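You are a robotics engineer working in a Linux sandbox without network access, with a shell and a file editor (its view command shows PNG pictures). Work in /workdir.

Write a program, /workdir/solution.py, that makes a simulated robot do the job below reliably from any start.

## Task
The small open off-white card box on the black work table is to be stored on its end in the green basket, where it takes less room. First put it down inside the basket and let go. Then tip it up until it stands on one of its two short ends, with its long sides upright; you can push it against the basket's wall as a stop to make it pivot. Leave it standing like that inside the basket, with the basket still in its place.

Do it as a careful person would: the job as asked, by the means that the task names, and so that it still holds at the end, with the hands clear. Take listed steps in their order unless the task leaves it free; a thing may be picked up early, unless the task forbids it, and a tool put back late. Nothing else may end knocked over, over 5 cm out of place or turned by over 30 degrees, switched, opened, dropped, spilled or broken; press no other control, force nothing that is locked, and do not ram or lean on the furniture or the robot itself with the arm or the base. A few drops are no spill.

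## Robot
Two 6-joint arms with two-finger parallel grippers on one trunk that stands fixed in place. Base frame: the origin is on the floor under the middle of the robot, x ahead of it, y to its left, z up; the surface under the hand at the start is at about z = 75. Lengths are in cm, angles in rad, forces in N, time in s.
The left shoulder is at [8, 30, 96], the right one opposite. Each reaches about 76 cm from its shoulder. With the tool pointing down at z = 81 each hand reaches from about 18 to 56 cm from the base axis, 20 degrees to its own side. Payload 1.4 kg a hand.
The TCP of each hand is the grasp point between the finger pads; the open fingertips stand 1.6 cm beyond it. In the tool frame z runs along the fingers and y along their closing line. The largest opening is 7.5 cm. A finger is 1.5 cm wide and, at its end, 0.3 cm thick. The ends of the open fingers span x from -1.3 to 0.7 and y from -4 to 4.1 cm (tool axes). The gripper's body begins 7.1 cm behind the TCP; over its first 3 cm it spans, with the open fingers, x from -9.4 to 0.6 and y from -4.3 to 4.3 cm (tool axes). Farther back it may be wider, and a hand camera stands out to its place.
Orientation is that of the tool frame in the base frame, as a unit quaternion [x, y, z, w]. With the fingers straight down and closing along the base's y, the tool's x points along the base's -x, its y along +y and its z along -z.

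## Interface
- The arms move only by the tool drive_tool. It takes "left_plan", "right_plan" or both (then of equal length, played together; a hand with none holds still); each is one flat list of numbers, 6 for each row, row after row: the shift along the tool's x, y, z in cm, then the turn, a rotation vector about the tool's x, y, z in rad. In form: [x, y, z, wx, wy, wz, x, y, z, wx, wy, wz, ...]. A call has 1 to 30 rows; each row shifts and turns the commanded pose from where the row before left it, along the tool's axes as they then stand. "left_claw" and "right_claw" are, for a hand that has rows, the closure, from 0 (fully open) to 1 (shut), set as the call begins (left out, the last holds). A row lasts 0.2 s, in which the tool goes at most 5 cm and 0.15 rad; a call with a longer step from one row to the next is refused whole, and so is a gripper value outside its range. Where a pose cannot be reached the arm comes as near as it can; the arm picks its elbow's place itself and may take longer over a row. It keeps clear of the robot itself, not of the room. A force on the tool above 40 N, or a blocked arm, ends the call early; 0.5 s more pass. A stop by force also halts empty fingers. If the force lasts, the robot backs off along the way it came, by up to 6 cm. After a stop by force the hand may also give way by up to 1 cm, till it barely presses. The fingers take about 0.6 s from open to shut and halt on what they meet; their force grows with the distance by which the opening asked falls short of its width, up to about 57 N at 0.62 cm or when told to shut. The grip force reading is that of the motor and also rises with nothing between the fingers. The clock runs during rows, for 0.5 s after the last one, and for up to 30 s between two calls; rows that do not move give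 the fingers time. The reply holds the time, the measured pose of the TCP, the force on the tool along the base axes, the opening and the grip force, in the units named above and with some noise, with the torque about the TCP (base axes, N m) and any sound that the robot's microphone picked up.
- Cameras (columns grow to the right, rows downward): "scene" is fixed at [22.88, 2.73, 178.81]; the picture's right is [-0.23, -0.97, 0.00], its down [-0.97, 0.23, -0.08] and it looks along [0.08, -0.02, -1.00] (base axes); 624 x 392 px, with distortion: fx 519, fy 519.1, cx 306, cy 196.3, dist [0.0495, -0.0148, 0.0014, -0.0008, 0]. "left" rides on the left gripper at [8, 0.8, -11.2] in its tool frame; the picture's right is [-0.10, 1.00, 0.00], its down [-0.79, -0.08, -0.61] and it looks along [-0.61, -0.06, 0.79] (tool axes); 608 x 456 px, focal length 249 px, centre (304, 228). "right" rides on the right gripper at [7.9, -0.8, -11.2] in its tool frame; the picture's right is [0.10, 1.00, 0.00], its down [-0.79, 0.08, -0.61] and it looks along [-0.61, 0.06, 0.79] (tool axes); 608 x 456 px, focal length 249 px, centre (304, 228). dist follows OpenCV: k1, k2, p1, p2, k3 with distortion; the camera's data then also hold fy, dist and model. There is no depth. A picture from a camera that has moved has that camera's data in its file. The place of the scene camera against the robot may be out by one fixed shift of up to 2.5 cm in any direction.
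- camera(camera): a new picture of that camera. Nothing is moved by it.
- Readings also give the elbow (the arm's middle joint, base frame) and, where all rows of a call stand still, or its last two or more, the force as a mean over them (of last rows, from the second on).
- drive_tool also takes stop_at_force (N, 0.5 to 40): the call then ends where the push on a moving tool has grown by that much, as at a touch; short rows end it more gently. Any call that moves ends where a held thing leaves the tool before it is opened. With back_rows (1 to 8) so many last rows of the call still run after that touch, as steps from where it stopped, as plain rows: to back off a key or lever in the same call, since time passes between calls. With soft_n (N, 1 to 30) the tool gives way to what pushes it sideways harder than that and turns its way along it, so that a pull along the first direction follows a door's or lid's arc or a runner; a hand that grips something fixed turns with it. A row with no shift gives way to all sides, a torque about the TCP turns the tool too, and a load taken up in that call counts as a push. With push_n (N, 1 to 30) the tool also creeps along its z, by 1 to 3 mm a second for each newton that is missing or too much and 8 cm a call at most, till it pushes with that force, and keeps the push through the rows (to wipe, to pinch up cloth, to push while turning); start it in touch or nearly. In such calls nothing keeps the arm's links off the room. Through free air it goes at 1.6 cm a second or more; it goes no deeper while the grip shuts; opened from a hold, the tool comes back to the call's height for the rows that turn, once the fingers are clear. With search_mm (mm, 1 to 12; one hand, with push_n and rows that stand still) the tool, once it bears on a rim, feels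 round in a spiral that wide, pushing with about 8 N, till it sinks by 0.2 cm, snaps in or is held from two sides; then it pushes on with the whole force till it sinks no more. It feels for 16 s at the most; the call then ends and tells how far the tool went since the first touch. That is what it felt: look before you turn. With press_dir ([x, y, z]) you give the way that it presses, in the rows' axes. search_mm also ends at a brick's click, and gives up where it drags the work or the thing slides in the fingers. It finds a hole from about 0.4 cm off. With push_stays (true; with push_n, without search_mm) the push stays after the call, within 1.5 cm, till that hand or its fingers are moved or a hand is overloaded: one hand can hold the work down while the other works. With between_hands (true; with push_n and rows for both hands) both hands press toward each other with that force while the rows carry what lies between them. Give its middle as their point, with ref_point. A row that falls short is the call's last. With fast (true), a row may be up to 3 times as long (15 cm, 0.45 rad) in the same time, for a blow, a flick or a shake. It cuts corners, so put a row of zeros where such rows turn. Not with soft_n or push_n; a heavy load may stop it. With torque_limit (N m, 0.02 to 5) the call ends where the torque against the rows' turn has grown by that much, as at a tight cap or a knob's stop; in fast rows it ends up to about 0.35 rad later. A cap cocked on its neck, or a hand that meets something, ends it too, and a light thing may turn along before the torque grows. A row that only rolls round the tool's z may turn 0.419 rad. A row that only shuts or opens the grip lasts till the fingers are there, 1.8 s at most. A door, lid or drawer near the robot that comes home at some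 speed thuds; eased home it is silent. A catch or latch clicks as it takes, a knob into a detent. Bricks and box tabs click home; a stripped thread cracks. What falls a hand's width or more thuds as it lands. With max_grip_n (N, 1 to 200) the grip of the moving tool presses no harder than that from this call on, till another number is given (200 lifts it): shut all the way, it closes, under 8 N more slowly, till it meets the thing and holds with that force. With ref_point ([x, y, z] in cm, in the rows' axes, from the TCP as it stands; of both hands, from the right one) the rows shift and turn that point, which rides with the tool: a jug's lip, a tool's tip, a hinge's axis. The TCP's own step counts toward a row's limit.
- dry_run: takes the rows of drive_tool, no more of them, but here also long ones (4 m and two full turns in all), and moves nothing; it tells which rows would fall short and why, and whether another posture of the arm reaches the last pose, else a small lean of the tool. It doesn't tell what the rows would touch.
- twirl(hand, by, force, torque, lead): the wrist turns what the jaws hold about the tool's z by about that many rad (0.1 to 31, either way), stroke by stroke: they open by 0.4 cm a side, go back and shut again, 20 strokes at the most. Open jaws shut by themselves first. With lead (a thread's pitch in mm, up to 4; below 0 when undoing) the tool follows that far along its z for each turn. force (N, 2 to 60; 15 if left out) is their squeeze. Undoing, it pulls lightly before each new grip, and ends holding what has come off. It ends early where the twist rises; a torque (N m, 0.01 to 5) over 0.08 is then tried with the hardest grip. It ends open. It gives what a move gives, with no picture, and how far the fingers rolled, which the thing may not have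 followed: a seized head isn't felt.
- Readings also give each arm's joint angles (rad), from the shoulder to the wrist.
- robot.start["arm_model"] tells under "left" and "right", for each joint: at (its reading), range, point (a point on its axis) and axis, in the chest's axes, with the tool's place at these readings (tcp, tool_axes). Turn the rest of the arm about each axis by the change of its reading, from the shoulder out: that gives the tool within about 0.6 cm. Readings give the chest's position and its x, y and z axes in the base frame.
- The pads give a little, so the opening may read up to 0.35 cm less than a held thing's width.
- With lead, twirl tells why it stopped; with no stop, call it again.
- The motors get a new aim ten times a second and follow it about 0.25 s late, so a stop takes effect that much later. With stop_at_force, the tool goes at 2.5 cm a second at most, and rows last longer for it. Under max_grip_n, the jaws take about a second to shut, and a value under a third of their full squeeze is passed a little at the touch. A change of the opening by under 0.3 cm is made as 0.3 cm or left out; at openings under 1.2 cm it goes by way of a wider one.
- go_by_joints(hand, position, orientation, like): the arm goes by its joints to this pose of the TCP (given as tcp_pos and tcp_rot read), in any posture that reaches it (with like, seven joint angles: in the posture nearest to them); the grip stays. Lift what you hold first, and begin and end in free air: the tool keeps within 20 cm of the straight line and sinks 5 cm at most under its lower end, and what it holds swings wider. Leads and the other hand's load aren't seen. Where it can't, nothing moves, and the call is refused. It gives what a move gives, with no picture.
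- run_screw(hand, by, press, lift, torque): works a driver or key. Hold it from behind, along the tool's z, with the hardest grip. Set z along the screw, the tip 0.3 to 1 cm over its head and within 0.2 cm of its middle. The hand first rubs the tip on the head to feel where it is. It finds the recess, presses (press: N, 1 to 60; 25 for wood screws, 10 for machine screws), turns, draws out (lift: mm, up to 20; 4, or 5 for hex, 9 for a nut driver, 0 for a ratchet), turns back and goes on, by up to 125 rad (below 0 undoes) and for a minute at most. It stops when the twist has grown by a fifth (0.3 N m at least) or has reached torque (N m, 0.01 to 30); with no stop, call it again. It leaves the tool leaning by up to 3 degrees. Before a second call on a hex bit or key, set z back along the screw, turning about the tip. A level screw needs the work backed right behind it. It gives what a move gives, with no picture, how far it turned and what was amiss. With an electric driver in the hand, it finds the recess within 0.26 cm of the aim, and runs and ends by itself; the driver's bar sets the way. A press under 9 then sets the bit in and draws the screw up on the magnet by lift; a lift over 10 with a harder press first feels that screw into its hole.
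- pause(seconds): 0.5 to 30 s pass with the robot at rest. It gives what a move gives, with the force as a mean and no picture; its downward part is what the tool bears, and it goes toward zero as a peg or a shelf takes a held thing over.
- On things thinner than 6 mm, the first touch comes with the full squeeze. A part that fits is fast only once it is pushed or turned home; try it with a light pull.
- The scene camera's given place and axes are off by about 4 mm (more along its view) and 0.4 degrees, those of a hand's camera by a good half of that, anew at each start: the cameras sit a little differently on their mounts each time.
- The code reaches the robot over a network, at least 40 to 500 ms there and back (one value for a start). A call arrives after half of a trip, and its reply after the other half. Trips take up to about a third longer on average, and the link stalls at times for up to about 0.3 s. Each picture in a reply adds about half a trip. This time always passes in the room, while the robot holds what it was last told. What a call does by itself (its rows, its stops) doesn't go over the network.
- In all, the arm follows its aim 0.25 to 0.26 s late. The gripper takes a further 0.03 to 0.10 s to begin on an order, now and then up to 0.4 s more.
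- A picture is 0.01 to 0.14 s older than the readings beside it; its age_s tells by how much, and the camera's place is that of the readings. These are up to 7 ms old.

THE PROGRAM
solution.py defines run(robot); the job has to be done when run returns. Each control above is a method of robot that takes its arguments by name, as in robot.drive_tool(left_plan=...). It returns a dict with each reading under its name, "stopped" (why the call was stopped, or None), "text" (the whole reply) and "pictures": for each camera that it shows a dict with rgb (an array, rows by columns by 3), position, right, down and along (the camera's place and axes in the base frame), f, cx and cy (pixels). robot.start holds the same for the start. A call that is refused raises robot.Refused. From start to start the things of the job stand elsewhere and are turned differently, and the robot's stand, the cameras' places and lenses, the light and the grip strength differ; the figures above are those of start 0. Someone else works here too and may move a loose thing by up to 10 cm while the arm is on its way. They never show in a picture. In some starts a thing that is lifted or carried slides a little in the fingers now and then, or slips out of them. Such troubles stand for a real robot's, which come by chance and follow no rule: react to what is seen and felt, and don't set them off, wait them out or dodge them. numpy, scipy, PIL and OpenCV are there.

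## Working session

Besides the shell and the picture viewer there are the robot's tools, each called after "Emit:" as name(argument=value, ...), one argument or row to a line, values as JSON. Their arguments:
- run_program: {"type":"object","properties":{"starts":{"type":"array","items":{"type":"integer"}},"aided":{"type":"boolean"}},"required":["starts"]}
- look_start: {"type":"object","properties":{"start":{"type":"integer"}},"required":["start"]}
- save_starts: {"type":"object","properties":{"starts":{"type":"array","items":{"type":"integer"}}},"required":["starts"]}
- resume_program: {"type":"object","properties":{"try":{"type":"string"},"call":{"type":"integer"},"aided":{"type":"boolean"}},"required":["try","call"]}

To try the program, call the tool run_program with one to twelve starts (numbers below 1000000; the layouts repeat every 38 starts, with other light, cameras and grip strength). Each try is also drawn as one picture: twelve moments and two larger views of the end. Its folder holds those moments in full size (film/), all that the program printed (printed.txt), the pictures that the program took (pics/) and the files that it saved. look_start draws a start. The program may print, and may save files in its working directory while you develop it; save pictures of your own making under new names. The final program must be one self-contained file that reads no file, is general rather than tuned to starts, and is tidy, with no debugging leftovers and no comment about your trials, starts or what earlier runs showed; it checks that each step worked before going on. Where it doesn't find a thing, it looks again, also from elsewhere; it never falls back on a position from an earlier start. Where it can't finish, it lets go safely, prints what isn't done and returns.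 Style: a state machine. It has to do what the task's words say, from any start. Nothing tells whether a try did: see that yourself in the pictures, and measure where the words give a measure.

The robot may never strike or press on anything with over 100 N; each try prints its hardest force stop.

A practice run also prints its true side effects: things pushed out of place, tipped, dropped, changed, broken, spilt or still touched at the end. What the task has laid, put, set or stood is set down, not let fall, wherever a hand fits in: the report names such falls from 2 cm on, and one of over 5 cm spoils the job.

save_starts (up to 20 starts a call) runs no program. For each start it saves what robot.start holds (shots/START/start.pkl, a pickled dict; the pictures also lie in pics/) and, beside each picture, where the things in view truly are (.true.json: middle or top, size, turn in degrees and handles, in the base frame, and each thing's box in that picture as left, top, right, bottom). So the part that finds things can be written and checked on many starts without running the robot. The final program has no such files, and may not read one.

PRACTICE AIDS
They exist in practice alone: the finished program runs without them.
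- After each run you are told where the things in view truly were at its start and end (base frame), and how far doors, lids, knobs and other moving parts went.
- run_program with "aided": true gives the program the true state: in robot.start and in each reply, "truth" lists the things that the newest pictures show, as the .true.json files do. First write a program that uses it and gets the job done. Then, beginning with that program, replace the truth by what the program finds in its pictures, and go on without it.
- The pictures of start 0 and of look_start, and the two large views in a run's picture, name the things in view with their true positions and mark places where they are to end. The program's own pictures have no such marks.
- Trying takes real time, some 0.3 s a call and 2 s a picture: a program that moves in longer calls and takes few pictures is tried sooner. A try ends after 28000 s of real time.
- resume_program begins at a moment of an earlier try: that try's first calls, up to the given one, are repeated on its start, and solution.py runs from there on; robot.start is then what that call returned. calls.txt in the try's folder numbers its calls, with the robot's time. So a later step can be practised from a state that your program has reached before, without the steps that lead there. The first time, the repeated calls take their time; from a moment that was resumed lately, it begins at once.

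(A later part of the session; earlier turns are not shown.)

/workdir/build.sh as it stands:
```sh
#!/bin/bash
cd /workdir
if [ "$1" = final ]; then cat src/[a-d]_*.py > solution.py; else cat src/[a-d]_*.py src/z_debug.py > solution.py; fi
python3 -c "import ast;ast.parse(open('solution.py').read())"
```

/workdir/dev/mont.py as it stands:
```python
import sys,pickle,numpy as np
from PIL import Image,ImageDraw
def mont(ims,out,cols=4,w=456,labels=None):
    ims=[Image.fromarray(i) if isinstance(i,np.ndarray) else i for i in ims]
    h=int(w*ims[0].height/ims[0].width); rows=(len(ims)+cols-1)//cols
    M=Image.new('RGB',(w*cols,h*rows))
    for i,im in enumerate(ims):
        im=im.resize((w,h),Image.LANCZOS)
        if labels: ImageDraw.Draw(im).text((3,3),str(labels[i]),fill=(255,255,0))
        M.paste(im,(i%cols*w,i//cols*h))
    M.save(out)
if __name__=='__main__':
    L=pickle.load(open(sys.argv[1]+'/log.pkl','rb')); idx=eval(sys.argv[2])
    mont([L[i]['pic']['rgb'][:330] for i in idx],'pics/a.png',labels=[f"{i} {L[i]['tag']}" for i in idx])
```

```bash
cd /workdir; cat src/b_vision.py src/c_plan.py
```

```text
# ---------------------------------------------------------------- vision

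# The outline of a shape is the convex hull of one of its bodies; the mouth is an inner edge.
Shape = namedtuple("Shape", "size bodies mouth colour lean")
Fit = namedtuple("Fit", "shape T error knowledge support seen doubt hollow miss")


def rim_points(bend=0.4):
    corners = rectangle(BASKET_W - 2 * (RIM + bend), BASKET_L - 2 * (RIM + bend), 0)
    return np.array([(x + np.sign(x) * (bend + RIM * np.cos(b)) * np.cos(a),
                      y + np.sign(y) * (bend + RIM * np.cos(b)) * np.sin(a), BASKET_H + RIM * (np.sin(b) - 1))
                     for (x, y, _), a, b in product(corners, np.linspace(0, np.pi / 2, 4), np.linspace(-1.6, 2.4, 16))])


def box_shape(length, height, mouth=None, lean=0.0):
    """Shaded walls merge with the ground and lit ones with the top, so both outlines are tried."""
    corners = apply(tilted(-lean), np.vstack([rectangle(BOX_W, length, height), rectangle(BOX_W, length, 0)]))
    corners -= (0, corners[:4, 1].mean(), corners[:, 2].min())
    return Shape((BOX_W, length, height), (corners, corners[:4]), mouth, "pale", lean)


BASKET = Shape((BASKET_W, BASKET_L, BASKET_H), (rim_points(),), None, "green", 0.0)
LYING = box_shape(BOX_L, BOX_H, mouth=rectangle(BOX_W - 2 * CARD, BOX_L - 2 * CARD, BOX_H))
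STANDING, *LEANING = (box_shape(BOX_H, BOX_L, lean=lean) for lean in np.radians((0, 5, 10, 15)))

# Mixes of red, green and blue that fall from a thing to its background.
EDGE_MIXES = {"green": np.array([(-0.6, 1.2, 0.0)]), "pale": np.array([(0.3, 0.4, 0.0), (1.3, -1.0, 0.0)])}


def sample(image, pixels):
    pixels = pixels.astype(np.float32)
    return cv2.remap(image, pixels[..., 0], pixels[..., 1], cv2.INTER_LINEAR, borderValue=0)


class View:
    """One picture. Its error is the tilt (about x and y) and the rise that the camera's read pose lacks."""

    def __init__(self, picture, arm=None):
        self.focal = np.array([picture["f"], picture.get("fy", picture["f"])])
        self.centre = np.array([picture["cx"], picture["cy"]]) - 0.5
        rgb = np.asarray(picture["rgb"], np.float32) / 255
        self.valid = np.ones(rgb.shape[:2], np.float32)
        if picture.get("dist") is not None:
            K = np.array([[self.focal[0], 0, self.centre[0]], [0, self.focal[1], self.centre[1]], [0, 0, 1]])
            rgb, self.valid = (cv2.undistort(a, K, np.array(picture["dist"], float)) for a in (rgb, self.valid))
        self.rgb = cv2.GaussianBlur(rgb, (0, 0), 0.6)
        red, green, blue = cv2.split(self.rgb + 0.03)
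        greenness = (green - red) / (green + red)
        leafy = np.minimum(greenness, 0.08 + 2 * (green - blue) / (green + blue))
        self.likeness = {"green": 5 * np.clip(leafy, -0.03, 0.17),
                         "pale": np.log(red + green + blue) - 8 * np.clip(greenness - 0.05, 0, 0.13)}
        self.possible = {"green": np.clip(leafy / 0.04 - 0.5, 0, 1), "pale": np.clip(3.5 - greenness / 0.04, 0, 1)}

        self.camera = pose(picture["position"], np.column_stack([picture[k] for k in ("right", "down", "along")]))
        self.hinge = (self.camera if arm is None else arm.read)[:3, 3]
        self.error = np.zeros(3)
        self.knowledge = np.diag(np.array([0.005, 0.005, 1.5] if arm is None else [0.06, 0.06, 0.6]) ** -2.0)
        if arm is not None:
            self.hide_own_hand(arm)

    def correction(self, error):
        R = turn((error[0], error[1], 0))
        return pose(self.hinge - R @ self.hinge + UP * error[2], R)

    def project(self, points, error=None):
        local = apply(inverse(self.correction(self.error if error is None else error) @ self.camera), points)
        return local[..., :2] / np.maximum(local[..., 2:], 0.5) * self.focal + self.centre

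    def hide(self, points, margin=4):
        hull = cv2.convexHull(np.clip(self.project(points), -5000, 5000).astype(np.int32))
        cv2.fillConvexPoly(self.valid, hull, 0)
        cv2.polylines(self.valid, [hull], True, 0, 2 * margin)

    def hide_own_hand(self, arm):
        self.hide(apply(arm.read, list(product((-9.4, 0.9), (-5.0, 5.0), (-6.4, -9.5)))))
        for side in (-1, 1):
            finger = np.array([*product((-1.0, 0.6), (0, 0.3), [FINGERTIP[2]]), *product((-6, 0.7), (0, 2.5), (-5, -7))])
            self.hide(apply(arm.read, (finger + (0, arm.opening / 2, 0)) * (1, side, 1)))

    def hide_arm(self, arm):
        centres, radii = arm.kinematics.balls(arm.read, arm.opening)
        depths = apply(inverse(self.camera), centres)[:, 2]
        for pixel, depth, radius in zip(self.project(centres), depths, radii + 1.0):
            if depth > 1.5 * radius:
                cv2.circle(self.valid, (int(pixel[0]), int(pixel[1])), int(self.focal[0] * radius / depth), 0, -1)

    def hide_near_walls(self, basket):
        foot = apply(basket, rectangle(FLOOR_W, FLOOR_L, 0))
        rim = apply(basket, rectangle(BASKET_W - 4 * RIM, BASKET_L - 4 * RIM, BASKET_H - RIM / 2))
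        for i in range(4):
            if np.cross(foot[i] - foot[i - 1], rim[i] - foot[i]) @ (self.camera[:3, 3] - foot[i]) > 0:
                self.hide([foot[i - 1], foot[i], rim[i], rim[i - 1]], margin=1)

    def search(self, shape, centre, radius, yaws):
        """Rough poses of the shape within a radius of a point, the likeliest first."""
        width, length, height = shape.size
        cell, insets, gaps = (0.5, (0.5, 1.0), (0.5, 1.5)) if shape is BASKET else (0.25, (0.15,), (0.75,))
        ticks = np.arange(-int((radius + length / 2 + 2) / cell), (radius + length / 2 + 2) / cell) * cell
        grid = np.dstack(np.meshgrid(ticks, ticks, [0.0]))
        found = []
        for yaw in yaws:
            frame = flat_pose(*centre, yaw)
            pixels = [self.project(apply(frame, grid + UP * z)) for z in (height, 0)]
            top, foot = (sample(self.likeness[shape.colour], p) for p in pixels)
            top_seen, foot_seen = (sample(self.valid, p) > 0.99 for p in pixels)
            outside = np.where(foot_seen, np.minimum(top, foot), top)
            inside = top if shape is BASKET else cv2.dilate(top, np.ones((2, 2), np.uint8))
            sides = []
            for (axis, across, along), sign in product(((1, width, length), (0, length, width)), (-1, 1)):
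                run = int(along * 0.4 / cell) * 2 + 1
                window = (1, run) if axis == 1 else (run, 1)
                steps = weights = 0
                for inset, gap in zip(insets, gaps):
                    near, far = (-sign * int(round(d / cell)) for d in (across / 2 - inset, across / 2 + gap))
                    weight = np.float32(np.roll(top_seen, near, axis) & np.roll(top_seen, far, axis)) / len(gaps)
                    steps += weight * np.clip(np.roll(inside, near, axis) - np.roll(outside, far, axis), -0.5, 1)
                    weights += weight
                sides.append((cv2.blur(steps, window) + 0.045) / (cv2.blur(weights, window) + 0.3))
            score = np.where(norm(grid) <= radius, np.mean(sides, axis=0) + 0.5 * np.min(sides, axis=0), -1)
            for _ in range(2):
                best = np.unravel_index(np.argmax(score), score.shape)
                found.append((score[best], frame @ pose(grid[best])))
                score[norm(grid - grid[best]) < 2.5] = -1
        poses = []
        for score, T in sorted(found, key=lambda f: -f[0]):
            if score > 0.25 and not any(agree(T, other, 2.0, 0.3) for other in poses):
                poses.append(T)
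        return poses

    def outline(self, body, mouth, T, error):
        """Points on the shape's edges, the picture's normals that lead off it, and which are its silhouette."""
        hull = cv2.convexHull(self.project(apply(T, body), error).astype(np.float32), returnPoints=False)
        loops = [(body[hull.ravel()], 1)] + ([] if mouth is None else [(mouth, -1)])
        points, normals, outer = [np.zeros((0, 3))], [np.zeros((0, 2))], []
        for loop, sense in loops:
            corners = self.project(apply(T, loop), error)
            for i in range(len(loop)):
                run = corners[i] - corners[i - 1]
                count = min(int(norm(run) / 4), 50)
                if count >= 2:
                    normal = unit((run[1], -run[0]))
                    normal *= sense * np.sign(normal @ (corners[i] - corners.mean(axis=0)))
                    points.append(np.linspace(loop[i - 1], loop[i], count + 2)[1:-1])
                    normals.append(np.tile(normal, (count, 1)))
                    outer += [sense > 0] * count
        return np.vstack(points), np.vstack(normals), np.array(outer, bool)

    def edges(self, shape, pixels, normals, reach):
        """Seeks an edge within reach of each pixel: its offset, its strength and whether it could be seen."""
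        blur = max(0.5, reach / 7)
        pitch = blur / 1.5
        offsets = np.arange(-int(reach / pitch) - 5, int(reach / pitch) + 6) * pitch
        lines = pixels[:, None] + offsets[:, None] * normals[:, None]
        mixes = sample(self.rgb, lines) @ EDGE_MIXES[shape.colour].T
        fall = (-4.5 * gaussian_filter1d(mixes, 1.5, axis=1, order=1)).max(axis=2)
        clear = minimum_filter1d(sample(self.valid, lines), 7, axis=1) > 0.99
        fall *= clear * sample(self.possible[shape.colour], lines - (blur + 0.7) * normals[:, None])
        pick = 5 + np.argmax((fall * (1 - 0.5 * (offsets / reach) ** 2))[:, 5:-5], axis=1)
        before, strength, after = (fall[np.arange(len(pick)), pick + i] for i in (-1, 0, 1))
        between = np.clip((before - after) / np.minimum(2 * (before - 2 * strength + after), -1e-6), -1, 1)
        return offsets[pick] + pitch * between, strength, clear[:, len(offsets) // 2]

    def fit(self, shape, body, T):
        """Moves the shape over its ground, and the camera within its error, until the edges match."""
        error = self.error
        scale = self.focal[0] / norm(T[:3, 3] - self.camera[:3, 3])
        for span in (2.4, 1.8, 1.2, 0.9, 0.6, 0.4, 0.3, 0.2, 0.2)[0 if shape is BASKET else 2:]:
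            reach = max(span * scale, 2.5)
            points, normals, outer = self.outline(body, shape.mouth, T, error)
            if len(points) < 12:
                return None
            pixels = self.project(apply(T, points), error)
            offsets, strength, seen = self.edges(shape, pixels, normals, reach)
            trust = seen * np.clip(strength / 0.08, 0, 1) ** 2 * np.where(outer, 1, 0.3 * (span < 0.5))
            if trust.sum() < 8:
                return None
            nudged = [self.project(apply(T @ flat_pose(d[0], d[1], 0, d[2]), points), error + d[3:])
                      for d in np.eye(6) * 1e-4]
            slopes = np.sum((nudged - pixels) * normals, axis=2).T / 1e-4
            step = np.zeros(6)
            for width in (0.8, 0.5, 0.35, 0.35):
                weights = trust / (1 + ((offsets - slopes @ step) / (width * reach)) ** 2) ** 2 / (1 + 0.5 * reach) ** 2
                system = slopes.T @ (slopes * weights[:, None]) + np.diag([0.2, 0.2, 5, 0, 0, 0])
                system[3:, 3:] += self.knowledge
                pull = np.r_[0, 0, 0, self.knowledge @ (self.error - error)]
                step = np.linalg.solve(system, slopes.T @ (weights * offsets) + pull)
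            T, error = T @ flat_pose(step[0], step[1], 0, step[2]), error + step[3:]
        misses = np.where(strength > 0.025, np.minimum(np.abs(offsets - slopes @ step), 1.3), 1.3)
        matched = seen & (misses < 1.3)
        spread = np.linalg.inv(system)
        return Fit(shape, T, error, np.linalg.inv(spread[3:, 3:]),
                   support=(matched & outer).sum() / max((seen & outer).sum(), 15),
                   seen=(seen & outer).sum() / outer.sum(),
                   doubt=np.sqrt(np.diag(np.linalg.inv(system[:3, :3]))[:2].max()),
                   hollow=(matched & ~outer).sum() / max((seen & ~outer).sum(), 10),
                   miss=misses[seen & outer].sum() / max((seen & outer).sum(), 1))

    def best_fit(self, shape, guesses, support=0.6, hollow=0.0):
        """The best of the fits that begin at the guesses, or None if the picture bears none of them out."""
        fits = [self.fit(shape, body, T) for body in shape.bodies for T in guesses]
        fits = [f for f in fits if f and f.support > support and f.seen > 0.25 and f.doubt < 0.3 and f.hollow >= hollow]
        return max(fits, key=merit, default=None)

    def accept(self, fit):
        self.error, self.knowledge = fit.error, fit.knowledge


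def merit(fit):
    return fit.support + 0.3 * fit.seen + 0.4 * fit.hollow - 0.3 * fit.miss


# ---------------------------------------------------------------- planning

Transfer = namedtuple("Transfer", "cost arm grip goal in_basket")
Tipping = namedtuple("Tipping", "cost pusher holder end finger hold")

# Places of the pushing fingertip are (distance from the wall's foot, height over the floor). The aims
# of the first part of the arc lie inside the box, so that the soft arm presses the pad on its end.
LANDING_GAP, PUSH_HEIGHT, LEAVE_HEIGHT = 1.6, 0.9, 13.0
LIFT_ARC = ((7.2, PUSH_HEIGHT), (7.0, 3.4), (6.7, 5.3), (6.1, 6.8), (5.6, 7.4))
ARC_END = (1.2, BOX_L)


def pinches():
    """Tool poses that pinch a wall of the box, in its frame, and their costs."""
    poses, costs = [], []
    for wall, flip, tilt, slide in product(range(4), (0, np.pi), np.radians(np.arange(-40, 41, 10)), (0, -0.9)):
        middle = flat_pose(yaw=wall * np.pi / 2) @ flat_pose(y=((BOX_L, BOX_W)[wall % 2] - CARD) / 2, yaw=flip)
        poses.append(middle @ pose((slide, 0, 1.3), DOWNWARD) @ tilted(about_y=tilt) @ pose(-FINGERTIP))
        costs.append((tilt / 0.3) ** 2 + 0.3 * abs(slide) + 0.3 * (wall % 2))
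    poses = np.array(poses)
    return poses, costs + tightness(wall_clearance(poses, PINCH_OPENING, BOX_W, BOX_L, BOX_H - 0.2, 0, 0.2), 0.6)


def fingers():
    """Tool poses with one fingertip at the origin and its pad facing -y, and their costs."""
    poses, costs = [], []
    for flip, tilt, lean in product((0, 1), np.radians(np.arange(-30, 31, 10)), np.radians((0, 10, 20))):
        tip = FINGERTIP + (0, PUSH_OPENING * (0.5 - flip), 0)
        poses.append(tilted(-lean) @ flat_pose(yaw=flip * np.pi) @ pose(rotation=DOWNWARD)
                     @ tilted(about_y=tilt) @ pose(-tip))
        costs.append((tilt / 0.2) ** 2 + (lean / 0.2) ** 2)
    return np.array(poses), np.array(costs)


def wall_clearance(tools, opening, width, length, height, flare, thickness):
    """How near the hand comes to the walls of a tray; the tool poses are in the tray's frame."""
    balls = hand_balls(opening)
    x, y, z = np.moveaxis(apply(tools, balls[:, :3]), -1, 0)
    out = np.maximum(np.abs(x) - width / 2, np.abs(y) - length / 2)
    share = np.clip((out * flare + z * height) / (flare ** 2 + height ** 2), 0, 1)
    return (np.hypot(out - share * flare, z - share * height) - balls[:, 3]).min(axis=-1) - thickness


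def basket_clearance(basket, tools, opening):
    flare = (BASKET_W - FLOOR_W) / 2 - RIM
    return wall_clearance(inverse(basket) @ tools, opening, FLOOR_W, FLOOR_L, BASKET_H - RIM, flare, RIM)


def tightness(room, wanted):
    """A cost that grows as the room falls short of what is wanted; without any room it is infinite."""
    return np.where(room > 0, 6 * np.clip(1 - room / wanted, 0, 1) ** 2, np.inf)


def stance_cost(arm, tools, opening, basket, hover=HOVER):
    """The cost of coming straight down to these tool poses, by reach and by room."""
    reach = np.minimum(arm.kinematics.room(tools), arm.kinematics.room(raised(tools, hover)))
    body = hand_balls(opening)[-14:]
    over_table = (apply(tools, body[:, :3])[..., 2] - body[:, 3]).min(axis=-1) - TABLE_Z
    return (tightness(reach - 0.03, 0.3) + tightness(basket_clearance(basket, tools, opening), 1.2)
            + tightness(over_table - 1.5, 3.5))


def wall_frame(basket, end):
    """Frame at the foot of an end wall (0 or 1) on the basket's floor, with y leading away from the wall."""
    return basket @ flat_pose(z=FLOOR_H, yaw=end * np.pi) @ flat_pose(y=-FLOOR_L / 2)


def holds(arm, wall):
    """Tool poses in which shut fingers press on the far part of the floor, and their costs."""
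    spots = np.array(list(product((-1.6, 0, 1.6), (20.0, 21.5, 23.0), [0.0])))
    tilt, lean, roll = np.radians(list(product(range(0, 61, 10), (-15, 0, 15), range(-100, 101, 20)))).T
    rotations = (turn(UP * arm.kinematics.bearing(apply(wall, spots[4]))) @ turn(np.outer(-tilt, (0, 1, 0)))
                 @ turn(np.outer(lean, (1, 0, 0))) @ turn(np.outer(roll, UP)) @ DOWNWARD)
    tools = pose(apply(wall, spots)[:, None], rotations) @ pose(-FINGERTIP)
    costs = (tilt / 0.5) ** 2 + (lean / 0.4) ** 2 + (roll / 3) ** 2 + 0.1 * np.abs(spots[:, :1])
    return tools.reshape(-1, 4, 4), costs.ravel()


def plan_tipping(arms, basket, end, gap):
    """The best way to tip a box that lies this far from an end wall, or None."""
    wall = wall_frame(basket, end)
    landing = gap + BOX_L + LANDING_GAP
    tips = wall @ pose([(0, landing, PUSH_HEIGHT), (0, landing, LEAVE_HEIGHT), (0, *LIFT_ARC[0]),
                        (0, *ARC_END), (0, 0, LEAVE_HEIGHT)])
    options = []
    for pusher, holder in (arms, arms[::-1]):
        pushes, push_costs = fingers()
        tools = tips[:, None] @ pushes
        push_costs = push_costs + stance_cost(pusher, tools, PUSH_OPENING, basket, hover=0).max(axis=0)
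        presses, press_costs = holds(holder, wall)
        press_costs = press_costs + stance_cost(holder, presses, 0, basket)
        press_costs += tightness(wall_clearance(inverse(wall @ flat_pose(y=gap + BOX_L / 2)) @ presses,
                                                0, BOX_W, BOX_L, BOX_H, 0, 0), 2.0)
        best = np.argsort(press_costs)[:200]
        held, held_radii = holder.kinematics.balls(presses[best], 0)
        for i in np.argsort(push_costs)[:4]:
            centres, radii = pusher.kinematics.balls(tools[[0, 1, 3], i], PUSH_OPENING)
            gaps = norm(held[:, :, None] - centres.reshape(-1, 3)) - held_radii[:, None] - np.tile(radii, 3)
            costs = push_costs[i] + press_costs[best] + tightness(gaps.min(axis=(1, 2)), 4.0)
            options.append(Tipping(costs.min(), pusher, holder, end, pushes[i],
                                   inverse(wall) @ presses[best[np.argmin(costs)]]))
    return cheapest(options)


def cheapest(options):
    return min((o for o in options if o and np.isfinite(o.cost)), key=lambda o: o.cost, default=None)


def berths(arms, basket):
    """Poses for the box in the basket from which it can be tipped, and their costs."""
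    poses, costs = [], []
    for end, gap in product((0, 1), (1.0, 2.4)):
        tipping = plan_tipping(arms, basket, end, gap + 0.4)
        for flip, aside in product((0, np.pi), (-0.5, 0, 0.5)):
            poses.append(wall_frame(basket, end) @ flat_pose(aside, gap + BOX_L / 2, 0, flip))
            costs.append(tipping.cost + 0.2 * gap + abs(aside) if tipping else np.inf)
    return np.array(poses), np.array(costs)


def plan_transfer(arms, basket, free_spots, grips, pick_costs):
    """The best next move of the box: into the basket, or first to a free spot where it is better reached."""
    all_grips, grip_costs = pinches()
    goals, goal_costs = berths(arms, basket)

    def into_basket(arm, grips):
        return goal_costs[:, None] + stance_cost(arm, goals[:, None] @ grips, RELEASE_OPENING, basket)

    def best(arm, costs, targets, in_basket):
        target, grip = np.unravel_index(np.argmin(costs), costs.shape)
        return Transfer(costs.min(), arm, grips[grip], targets[target], in_basket)

    direct = cheapest(best(arm, pick + into_basket(arm, grips), goals, True) for arm, pick in pick_costs.items())
    spots = np.array([flat_pose(x, y, TABLE_Z, yaw) for x, y in free_spots for yaw in np.arange(8) * np.pi / 4
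                      if np.any(np.abs(apply(inverse(basket), (x, y, 0))[:2]) > (BASKET_W / 2 + 7, BASKET_L / 2 + 7))])
    if not len(spots) or direct and direct.cost < goal_costs.min() + 5:
        return direct

    def on_table(arm, grips):
        return stance_cost(arm, spots[:, None] @ grips, PINCH_OPENING, basket)

    onward = np.min([grip_costs + on_table(arm, all_grips) + into_basket(arm, all_grips).min(axis=0)
                     for arm in arms], axis=(0, 2))
    return cheapest([direct] + [best(arm, 4 + pick + on_table(arm, grips) + onward[:, None], spots, False)
                                for arm, pick in pick_costs.items()])


def plan_pick(arms, basket, box, free_spots):
    grips, costs = pinches()
    return plan_transfer(arms, basket, free_spots, grips,
                         {arm: costs + stance_cost(arm, box @ grips, PINCH_OPENING, basket) for arm in arms})


def plan_put(arms, basket, transfer, free_spots):
    return plan_transfer(arms, basket, free_spots, transfer.grip[None], {transfer.arm: 0.0})
```

```bash
cd /workdir; cat src/z_debug.py; cat dev/tools.py dev/show.py; ./build.sh
```

```text
# ======== DEBUG
import pickle as _pk, functools as _ft, traceback as _tb
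np.set_printoptions(precision=2, suppress=True, linewidth=200)
_LOG=[]; _TXT=[]; _TR={}; _J=[None]
def _say(*a): _TXT.append(' '.join(str(x) for x in a))
class _Spy:
    def __init__(s,r): s.r=r; s.start=r.start; s.Refused=r.Refused; s.n=0; s.note(r.start)
    def note(s,d):
        for t in d.get('truth',[]):
            if 'centre' in t and t['name'] in('small white box','green basket'): _TR[t['name'][:5]]=t
    def __getattr__(s,k):
        def f(**kw):
            d=getattr(s.r,k)(**kw); s.n+=1; s.note(d); s.last=d
            if k=='camera':
                c=kw['camera']; j=_J[0]
                _LOG.append(dict(n=s.n,state=j.now,cam=c,pic=d['pictures'][c],truth=dict(_TR),box=j.box,basket=j.basket,put_down=j.put_down,arms={a.name:(a.read,a.opening,a.held) for a in j.arms}))
                _say('  pic',len(_LOG)-1,c,_true())
            return d
        return f
def _true():
    b,k=_TR.get('small'),_TR.get('green')
    return '' if not b or not k else f"TRUE box {b['centre']} {b['yaw']} t{b['tilt']} bk {k['centre']} {k['yaw']} t{k['tilt']}"
def _p(T): return None if T is None else '(%.1f %.1f %.1f y%.0f)'%(*T[:3,3],np.degrees(yaw_of(T)))
def _wrap_state(name):
    f=getattr(Job,name)
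    @_ft.wraps(f)
    def g(self):
        self.now=name; _say(f'[{self.robot.n}]',name,'box',_p(self.box),'bk',_p(self.basket)); _SEQ.append(name[:4])
        try: return f(self)
        except Exception as e: _say('  !!',repr(e)); _SEQ.append('!'); raise
    setattr(Job,name,g)
_SEQ=[]
for _n in 'survey scan plan approach pinch carry redirect set_down hold get_behind tip_up return_to_box check let_go straighten finish recover'.split(): _wrap_state(_n)
_bf=View.best_fit
def _best(self,shape,guesses,**kw):
    f=_bf(self,shape,guesses,**kw)
    nm='basket' if shape is BASKET else 'lying' if shape is LYING else 'lean%.0f'%np.degrees(shape.lean)
    _say('    fit',nm,None if f is None else _p(f.T)+' sup %.2f seen %.2f dbt %.2f hol %.2f miss %.2f err %s'%(f.support,f.seen,f.doubt,f.hollow,f.miss,np.r_[np.degrees(f.error[:2]),f.error[2]]))
    return f
View.best_fit=_best
_dr=Arm.drive
def _drive(self,aims,opening=None):
    try: _dr(self,aims,opening)
    finally: _note(self,aims)
def _note(self,aims):
    if True:
        j=_J[0]; x=''
        if j.now in('tip_up','get_behind','straighten') and self is j.tipping.pusher:
            W=inverse(wall_frame(j.basket,j.tipping.end)); x='tip %s'%((W@self.tool@inverse(j.tipping.finger))[:3,3])
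            b,k=_TR.get('small'),_TR.get('green')
            if b and k:
                K=like(flat_pose(*k['centre'][:2],75,np.radians(k['yaw'])),j.basket)
                E=wall_frame(K,j.tipping.end); c=apply(inverse(E),b['centre']); th=np.radians(b['tilt'])
                if j.now=='get_behind': j._E=E
                sh=(inverse(getattr(j,'_E',E))@E)[1,3]; t=(W@self.tool@inverse(j.tipping.finger))[:3,3]; du,dz=t[1]-sh-c[1],t[2]-c[2]
                x='tip %s lag %s box %s t%s y%.0f sh %.1f h %.1f l %.1f'%(t,W[:3,:3]@(self.read[:3,3]-aims[-1][:3,3]),c,b['tilt'],np.degrees(wrap(np.radians(b['yaw']-k['yaw']),np.pi)),sh,1.75-du*np.sin(th)+dz*np.cos(th),du*np.cos(th)+dz*np.sin(th))
            _say('   ',self.name[0],len(aims),x); return
        _say('   ',self.name[0],len(aims),'at',self.read[:3,3],'lag',self.read[:3,3]-aims[-1][:3,3],'op',self.opening,x)
Arm.drive=_drive
_sh=Job.see_held_box
def _held(self,arm,view):
    _sh(self,arm,view); D=self.transfer.grip@arm.held
    _say('    held shift',D[:3,3],'rot',np.degrees(rotation_vector(D[:3,:3])))
Job.see_held_box=_held
def run(robot):
    r=_Spy(robot); j=Job(r); _J[0]=j; j.now='init'
    try: j.run()
    except Exception: _tb.print_exc(); _say(_tb.format_exc())
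    finally:
        open('trace.txt','w').write('\n'.join(_TXT)+'\n'); _pk.dump(dict(log=_LOG,start={k:v for k,v in robot.start.items() if k!='pictures'}),open('log.pkl','wb'))
        print(' '.join(_SEQ))
import sys,pickle,json,time,glob,os
sys.path.insert(0,'dev')
from mont import mont
for _f in sorted(glob.glob('src/[a-d]_*.py')): exec(compile(open(_f).read(),_f,'exec'))
def truth(s):
    T={}
    for c in ('scene','left','right'):
        for t in json.load(open(f'shots/{s}/pics/000_{c}.true.json'))['things']:
            if 'centre' in t and t['name'] in('small white box','green basket'): T[t['name']]=t
    return P(T['small white box']),P(T['green basket'])
def P(t): return flat_pose(*t['centre'][:2],t['foot_top_z'][0],np.radians(t['yaw']))
def diff(A,B): return np.r_[A[:2,3]-B[:2,3],np.degrees(wrap(yaw_of(A)-yaw_of(B),np.pi))]
class FakeRobot:
    def __init__(s,start): s.start=start
def arms(d): return [Arm(FakeRobot(d),n) for n in ('left','right')]
def draw(v,fits,z=2):
    im=cv2.resize(np.clip(255*v.rgb*(0.6+0.4*v.valid[...,None]),0,255).astype(np.uint8),None,fx=z,fy=z,interpolation=cv2.INTER_CUBIC)
    for f in fits:
        if f is None: continue
        pts=np.vstack([v.outline(b,f.shape.mouth,f.T,f.error)[0] for b in f.shape.bodies])
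        for p in v.project(apply(f.T,pts),f.error): cv2.circle(im,tuple(int(x) for x in np.round((p+.5)*z-.5)),1,(255,0,0) if f.shape is BASKET else (0,80,255),-1)
    return im
def fs(f): return 'None' if f is None else 'sup %.2f seen %.2f dbt %.2f hol %.2f miss %.2f err %s'%(f.support,f.seen,f.doubt,f.hollow,f.miss,np.r_[np.degrees(f.error[:2]),f.error[2]])
np.set_printoptions(precision=2,suppress=True,linewidth=200)
class FakeArm(Arm):
    def __init__(s,start,name,state):
        Arm.__init__(s,FakeRobot(start),name); s.read,s.opening,s.held=state
def load(run):
    return pickle.load(open(glob.glob(f'runs/{run:03d}_*')[0]+'/log.pkl','rb'))
def logview(L,i):
    e=L['log'][i]; A={n:FakeArm(L['start'],n,st) for n,st in e['arms'].items()}
    v=View(e['pic'],A.get(e['cam']))
    for n,a in A.items():
        if n!=e['cam']: v.hide_arm(a)
    return e,v,A
def crop(im,c,w,h):
    x0,y0=int(c[0]-w/2),int(c[1]-h/2)
    return cv2.copyMakeBorder(im,1000,1000,1000,1000,0)[y0+1000:y0+1000+h,x0+1000:x0+1000+w]
from tools import *
ims=[];lab=[]
for run,i in eval(sys.argv[1]):
    L=load(run); e,v,A=logview(L,i)
    tb=e['truth'].get('small'); S=P(e['truth']['green']) if tb else e['basket']; B=P(tb) if tb else e['box']
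    shapes=[STANDING,*LEANING] if tb and tb['tilt']>60 else [LYING]; shape=shapes[0]
    if shape is STANDING: B=flat_pose(*B[:3,3],yaw_of(S)+np.pi*(apply(inverse(S),B[:3,3])[1]>0))
    f=v.best_fit(BASKET,[S]+v.search(BASKET,S[:3,3],6,yaw_of(S)+NEAR_YAWS)[:2])
    if f: v.accept(f); B=like(f.T,S)@inverse(S)@B; v.hide_near_walls(f.T)
    c=v.search(shape,B[:3,3],12,ALL_YAWS) if shape is LYING else v.search(shape,B[:3,3],4,yaw_of(B)+2*NEAR_YAWS); G=[v.best_fit(x,c[:3],support=0) for x in shapes]; g=max(filter(None,G),key=merit,default=None)
    if len(G)>1: print('   ',[x and (round(x.support,2),round(x.miss,2)) for x in G])
    print(run,i,e['state'],fs(f),'|',fs(g),g and diff(g.T,B),'search',[diff(T,B).round(0).tolist() for T in c[:3]])
    z=5 if e['cam']=='scene' else 2
    ims.append(crop(draw(v,[f,g],z),v.project(B[:3,3]+UP*2)*z,600,450)); lab.append((run,i,e['state'],e['cam']))
mont(ims,'pics/a.png',cols=3,w=600,labels=lab)
```

Emit:
run_program(
  starts=[0],
  aided=true,
)

```text
start 0: the program ran to its end; ended at 116 s after 61 calls; force stops 0; side effects: none; picture: runs/013_start0/film.png
truly, at the start (base frame, cm): small white box middle [33.5, -1.9, 76.7], turned 22.0 degrees; green basket top [39.4, -26.3, 75.4], turned 168.0 degrees; green basket middle [39.4, -26.3, 78.0], turned 168.0 degrees; cord lock button middle [55.9, -32.1, 75.4], slid to -0.0 (shut 0.0, open 0.4); finished cord lock middle [56.4, -32.6, 75.4], turned -134.0 degrees; cord lock button middle [57.3, -36.2, 75.4], slid to -0.0 (shut 0.0, open 0.4); finished cord lock middle [57.8, -35.8, 75.4], turned -51.0 degrees; finished cord lock middle [59.6, -33.4, 75.4], turned 119.0 degrees; cord lock button middle [60.2, -33.1, 75.4], slid to -0.0 (shut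 0.0, open 0.4); bench scale tare button middle [58.4, -18.5, 76.9], slid to -0.0 (shut 0.0, open 0.2); finished cord lock middle [60.9, -36.8, 75.4], turned 81.0 degrees; cord lock button middle [61.5, -36.9, 75.4], slid to -0.0 (shut 0.0, open 0.4)
truly, at the end (base frame, cm): small white box middle [36.1, -38.7, 79.6], turned -12.0 degrees; green basket top [38.3, -28.1, 75.4], turned 168.0 degrees; green basket middle [38.3, -28.1, 78.0], turned 168.0 degrees; cord lock button middle [57.3, -36.2, 75.4], slid to -0.0 (shut 0.0, open 0.4); cord lock button middle [55.9, -32.1, 75.4], slid to -0.0 (shut 0.0, open 0.4); finished cord lock middle [56.4, -32.6, 75.4], turned -134.0 degrees; finished cord lock middle [57.8, -35.8, 75.4], turned -51.0 degrees
truly, parts that move: cord lock button slides from 0 (shut) to 4 (open) mm: -0 at the start, -0 to -0 on the way, -0 at the end; bench scale tare button slides from 0 (shut) to 2 (open) mm: -0 at the start, -0 to -0 on the way, -0 at the end
Done: the box stands on its end in the basket.
surv plan appr pinc carr set_ plan hold get_ tip_ chec let_ chec fini
```

```bash
cd /workdir; cat runs/013_start0/trace.txt
```

```text
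[0] survey box None bk None
    l 9 at [ 23.68  46.4  100.81] lag [ 0.11  0.03 -0.19] op 7.51 
    r 9 at [ 23.4  -46.21 100.96] lag [-0.19  0.14 -0.04] op 7.51 
  pic 0 scene TRUE box [33.5, -1.9, 76.7] 22.0 t0 bk [39.4, -26.3, 78.0] 168.0 t0
    fit basket (38.9 -27.1 75.0 y167) sup 1.00 seen 1.00 dbt 0.09 hol 0.00 miss 0.24 err [ 0.07 -0.01 -1.43]
    fit lying (33.2 -2.3 75.0 y22) sup 1.00 seen 1.00 dbt 0.11 hol 1.00 miss 0.18 err [ 0.06 -0.02 -1.48]
[3] plan box (33.2 -2.3 75.0 y22) bk (38.9 -27.1 75.0 y167)
[3] approach box (33.2 -2.3 75.0 y22) bk (38.9 -27.1 75.0 y167)
    r 27 at [31.3   1.09 87.2 ] lag [-0.07 -0.35  0.3 ] op 3.92 
  pic 1 right TRUE box [33.5, -1.9, 76.7] 22.0 t0 bk [39.4, -26.3, 78.0] 168.0 t0
    fit lying (33.1 -1.5 75.0 y-161) sup 1.00 seen 0.94 dbt 0.03 hol 0.86 miss 0.14 err [-0.09 -0.72 -0.21]
[5] pinch box (33.1 -1.5 75.0 y19) bk (38.9 -27.1 75.0 y167)
    r 4 at [31.63  2.21 83.53] lag [ 0.12 -0.12  0.42] op 3.92 
  pic 2 right TRUE box [33.5, -1.9, 76.7] 22.0 t0 bk [39.4, -26.3, 78.0] 168.0 t0
    fit lying (32.9 -1.5 75.0 y19) sup 1.00 seen 0.91 dbt 0.02 hol 0.89 miss 0.16 err [-0.62 -0.15 -0.24]
    r 2 at [31.61  2.33 82.15] lag [0.28 0.   0.51] op 3.92 
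    r 1 at [31.23  2.2  81.84] lag [ 0.18 -0.12  0.2 ] op 3.92 
    r 6 at [31.33  2.6  78.47] lag [0.18 0.15 0.68] op 3.92 
    r 1 at [31.32  2.45 78.06] lag [0.17 0.27 0.61] op 3.92 
    r 7 at [31.22  2.31 77.84] lag [0.07 0.13 0.39] op 0.26 
    r 10 at [30.91  1.77 86.49] lag [-0.24 -0.41 -0.76] op 0.26 
  pic 3 right TRUE box [33.1, -2.1, 85.4] 22.0 t2 bk [39.4, -26.3, 78.0] 168.0 t0
    fit lying (32.6 -1.9 83.6 y19) sup 1.00 seen 0.72 dbt 0.02 hol 0.90 miss 0.14 err [ 0.42 -0.5  -0.3 ]
    held shift [0.12 0.07 0.32] rot [-0.24  0.61  0.  ]
[14] carry box (32.9 -1.5 75.0 y19) bk (38.9 -27.1 75.0 y167)
    r 23 at [ 38.06 -30.18  87.57] lag [ 0.12 -0.04 -0.23] op 0.26 
  pic 4 right TRUE box [37.7, -34.3, 86.8] -9.0 t1 bk [39.4, -26.3, 78.0] 168.0 t0
    fit lying (37.5 -34.2 85.0 y-13) sup 1.00 seen 0.73 dbt 0.02 hol 1.00 miss 0.14 err [-0.1  -0.09 -0.  ]
    held shift [0.1  0.05 0.31] rot [-0.16  0.72 -0.05]
    fit basket (39.9 -26.3 75.0 y164) sup 1.00 seen 0.70 dbt 0.03 hol 0.00 miss 0.10 err [-0.27 -0.39 -0.09]
[16] set_down box (32.9 -1.5 75.0 y19) bk (39.9 -26.3 75.0 y164)
    r 3 at [ 38.68 -29.55  85.57] lag [ 0.09 -0.32  0.49] op 0.26 
    r 1 at [ 38.6  -29.2   85.47] lag [ 0.11 -0.28  0.39] op 0.26 
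    r 9 at [ 38.69 -29.2   79.36] lag [ 0.21 -0.25  0.43] op 0.26 
    r 7 at [ 38.76 -29.18  77.85] lag [ 0.28 -0.23  0.92] op 0.26 
    r 7 at [ 38.81 -29.19  77.41] lag [ 0.33 -0.24  0.48] op 1.45 
    r 12 at [ 38.   -29.09  87.5 ] lag [-0.48 -0.14 -0.43] op 1.45 
  pic 5 right TRUE box [38.2, -33.4, 77.1] -12.0 t0 bk [39.4, -26.3, 78.0] 168.0 t0
    fit basket (39.8 -26.2 75.0 y164) sup 1.00 seen 0.89 dbt 0.02 hol 0.00 miss 0.11 err [-0.41 -0.47 -0.08]
    fit lying (38.1 -33.3 75.4 y164) sup 1.00 seen 0.92 dbt 0.03 hol 1.00 miss 0.28 err [-0.63 -0.43 -0.05]
[23] plan box (38.1 -33.3 75.4 y-16) bk (39.8 -26.2 75.0 y164)
[23] hold box (38.1 -33.3 75.4 y-16) bk (39.8 -26.2 75.0 y164)
    r 1 at [ 38.34 -29.3   88.02] lag [-0.24  0.16  0.02] op 3.97 
    l 40 at [ 39.67 -17.95  87.31] lag [ 0.14 -0.07  0.64] op 0.0 
  pic 6 left TRUE box [38.2, -33.4, 77.1] -12.0 t0 bk [39.4, -26.3, 78.0] 168.0 t0
    fit basket (38.2 -28.1 75.0 y166) sup 0.91 seen 0.87 dbt 0.02 hol 0.00 miss 0.31 err [ 2.03  2.82 -0.72]
    l 4 at [ 37.77 -19.65  83.68] lag [ 0.08  0.1  -0.71] op 0.0 
    l 9 at [ 37.89 -20.1   79.23] lag [ 0.27 -0.25  0.99] op 0.0 
    l 1 at [ 37.59 -19.68  78.17] lag [ 0.17 -0.18  0.57] op 0.0 
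    l 9 at [ 38.44 -21.05  77.96] lag [ 1.02 -1.55  3.56] op 0.0 
[31] get_behind box (38.1 -33.3 75.4 y-16) bk (38.2 -28.1 75.0 y166)
  pic 7 right TRUE box [39.0, -34.7, 77.1] -13.0 t0 bk [40.2, -27.6, 78.0] 167.0 t0
    fit basket (40.5 -27.8 75.0 y164) sup 1.00 seen 0.54 dbt 0.03 hol 0.00 miss 0.10 err [-0.34 -0.17  0.05]
    fit lying (38.7 -34.7 75.4 y164) sup 1.00 seen 0.90 dbt 0.03 hol 1.00 miss 0.23 err [-0.37 -0.28  0.04]
    fit lean0 None
    fit lean5 None
    fit lean10 None
    fit lean15 None
    r 5 tip [ 0.28 11.21  7.  ] lag [0.06 0.06 0.5 ] box [0.43 5.31 1.7 ] t0 y0 sh 0.0 h 7.1 l 5.9
    r 9 tip [ 0.41 11.2   1.09] lag [0.24 0.11 0.54] box [0.43 5.31 1.7 ] t0 y0 sh 0.0 h 1.1 l 5.9
    r 1 tip [ 0.11 11.12  0.76] lag [0.14 0.08 0.41] box [0.33 5.29 1.7 ] t0 y0 sh 0.0 h 0.8 l 5.8
[35] tip_up box (39.0 -34.7 75.4 y-13) bk (40.4 -27.7 75.0 y167)
    r 10 tip [0.19 8.01 0.71] lag [-0.02  0.78 -0.06] box [0.38 4.17 1.8 ] t0 y0 sh -0.3 h 0.7 l 4.2
    r 7 tip [-0.04  7.6   2.93] lag [-0.24  0.75 -0.52] box [0.18 3.72 2.9 ] t15 y0 sh -0.3 h 0.7 l 4.1
    r 5 tip [-0.01  7.36  4.84] lag [-0.21  0.9  -0.52] box [0.26 3.84 3.9 ] t27 y0 sh -0.5 h 0.7 l 4.0
    r 5 tip [-0.01  6.87  6.45] lag [-0.2   1.06 -0.41] box [0.36 3.62 4.7 ] t38 y1 sh -0.6 h 0.7 l 4.1
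    r 3 tip [-0.01  6.43  7.14] lag [-0.2   1.16 -0.34] box [0.38 3.53 5.1 ] t42 y1 sh -0.7 h 0.8 l 4.1
    r 2 tip [0.02 5.87 7.14] lag [-0.18  1.15 -0.25] box [0.38 3.53 5.1 ] t43 y1 sh -1.3 h 0.8 l 4.0
    r 3 tip [-0.    5.38  7.16] lag [-0.2   1.3  -0.23] box [0.38 3.53 5.1 ] t43 y1 sh -1.8 h 0.8 l 4.1
    r 2 tip [-0.01  4.78  7.19] lag [-0.2   1.23 -0.2 ] box [0.38 3.53 5.1 ] t43 y1 sh -2.3 h 0.9 l 4.0
    r 2 tip [-0.06  4.44  7.21] lag [-0.26  1.46 -0.19] box [0.38 3.53 5.1 ] t44 y1 sh -2.6 h 0.8 l 4.0
    r 2 tip [-0.    4.23  7.47] lag [-0.19  1.78  0.04] box [0.41 3.43 5.2 ] t46 y1 sh -2.6 h 0.9 l 4.0
    r 2 tip [-0.1   3.97  7.65] lag [-0.28  2.01 -0.05] box [0.41 3.43 5.3 ] t47 y1 sh -2.8 h 0.9 l 4.0
    r 2 tip [-0.19  2.77  7.94] lag [-0.39  1.32  0.09] box [0.12 3.36 4.5 ] t57 y-2 sh -2.8 h 1.8 l 4.1
    r 3 tip [-0.29  2.28  8.14] lag [-0.47  1.36 -0.  ] box [0.07 3.14 4.5 ] t60 y0 sh -2.8 h 1.9 l 4.1
    r 2 tip [-0.28  1.88  8.26] lag [-0.46  1.45  0.1 ] box [0.09 3.04 4.5 ] t64 y0 sh -2.8 h 1.9 l 4.1
    r 2 tip [-0.3   1.64  8.34] lag [-0.47  1.71  0.37] box [0.12 2.94 4.5 ] t66 y0 sh -2.8 h 2.0 l 4.1
    r 2 tip [-0.27  1.29  8.41] lag [-0.45  1.86  0.54] box [0.16 2.75 4.5 ] t69 y0 sh -2.8 h 1.9 l 4.1
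    r 2 tip [-0.26  0.55  8.47] lag [-0.45  1.62  0.83] box [0.14 2.43 4.5 ] t75 y0 sh -2.8 h 1.9 l 4.1
    r 2 tip [-0.26 -1.04  8.43] lag [-0.46  0.6   0.82] box [0.21 1.73 4.3 ] t88 y0 sh -2.8 h 1.9 l 4.1
    r 8 tip [-0.15 -1.21  9.91] lag [-0.34  0.31 -0.61] box [0.24 1.63 4.3 ] t90 y0 sh -2.8 h 1.8 l 5.6
    r 9 tip [ 0.06  6.1  13.58] lag [-0.11  0.09 -0.43] box [0.21 1.73 4.3 ] t90 y0 sh -2.8 h -5.4 l 9.3
[55] check box (38.6 -36.5 75.4 y-13) bk (40.4 -27.7 75.0 y167)
  pic 8 right TRUE box [36.8, -40.7, 79.7] -14.0 t90 bk [39.2, -30.2, 78.0] 166.0 t0
    fit basket (39.7 -30.2 75.0 y163) sup 0.95 seen 0.71 dbt 0.03 hol 0.00 miss 0.20 err [-0.11 -0.41  0.  ]
    fit lying None
    fit lean0 (36.6 -40.5 75.4 y-17) sup 1.00 seen 0.94 dbt 0.04 hol 0.00 miss 0.15 err [-0.03 -0.53 -0.03]
    fit lean5 (36.5 -40.5 75.4 y-17) sup 1.00 seen 0.94 dbt 0.04 hol 0.00 miss 0.27 err [-0.21  0.15  0.09]
    fit lean10 (36.5 -40.5 75.4 y-18) sup 0.97 seen 0.94 dbt 0.04 hol 0.00 miss 0.49 err [-0.22  0.33  0.12]
    fit lean15 (36.5 -40.5 75.4 y-17) sup 0.94 seen 0.94 dbt 0.05 hol 0.00 miss 0.57 err [-0.19  0.32  0.12]
[56] let_go box (37.0 -40.7 75.4 y-13) bk (39.3 -30.1 75.0 y167)
    l 13 at [ 37.13 -19.52  85.77] lag [-0.29 -0.02 -1.23] op 0.0 
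[57] check box (37.0 -40.7 75.4 y-13) bk (39.3 -30.1 75.0 y167)
  pic 9 right TRUE box [36.1, -38.7, 79.6] -12.0 t90 bk [38.3, -28.1, 78.0] 168.0 t0
    fit basket (38.9 -28.0 75.0 y164) sup 1.00 seen 0.83 dbt 0.03 hol 0.00 miss 0.13 err [-0.23 -0.61  0.01]
    fit lying None
    fit lean0 (36.1 -38.5 75.4 y-16) sup 1.00 seen 0.96 dbt 0.03 hol 0.00 miss 0.13 err [-0.15 -0.76 -0.03]
    fit lean5 (36.1 -38.5 75.4 y-16) sup 1.00 seen 0.96 dbt 0.03 hol 0.00 miss 0.18 err [-0.31 -0.39  0.05]
    fit lean10 (36.0 -38.4 75.4 y-16) sup 0.97 seen 0.96 dbt 0.04 hol 0.00 miss 0.30 err [-0.32 -0.31  0.06]
    fit lean15 (36.1 -38.4 75.4 y-16) sup 0.93 seen 0.97 dbt 0.05 hol 0.00 miss 0.33 err [-0.25 -0.52  0.02]
[58] finish box (36.2 -38.6 75.4 y-13) bk (38.6 -28.0 75.0 y167)
    l 41 at [ 23.88  46.33 100.92] lag [ 0.31 -0.04 -0.08] op 0.0 
    r 9 at [ 23.84 -46.15 100.59] lag [ 0.25  0.2  -0.41] op 3.97 
```

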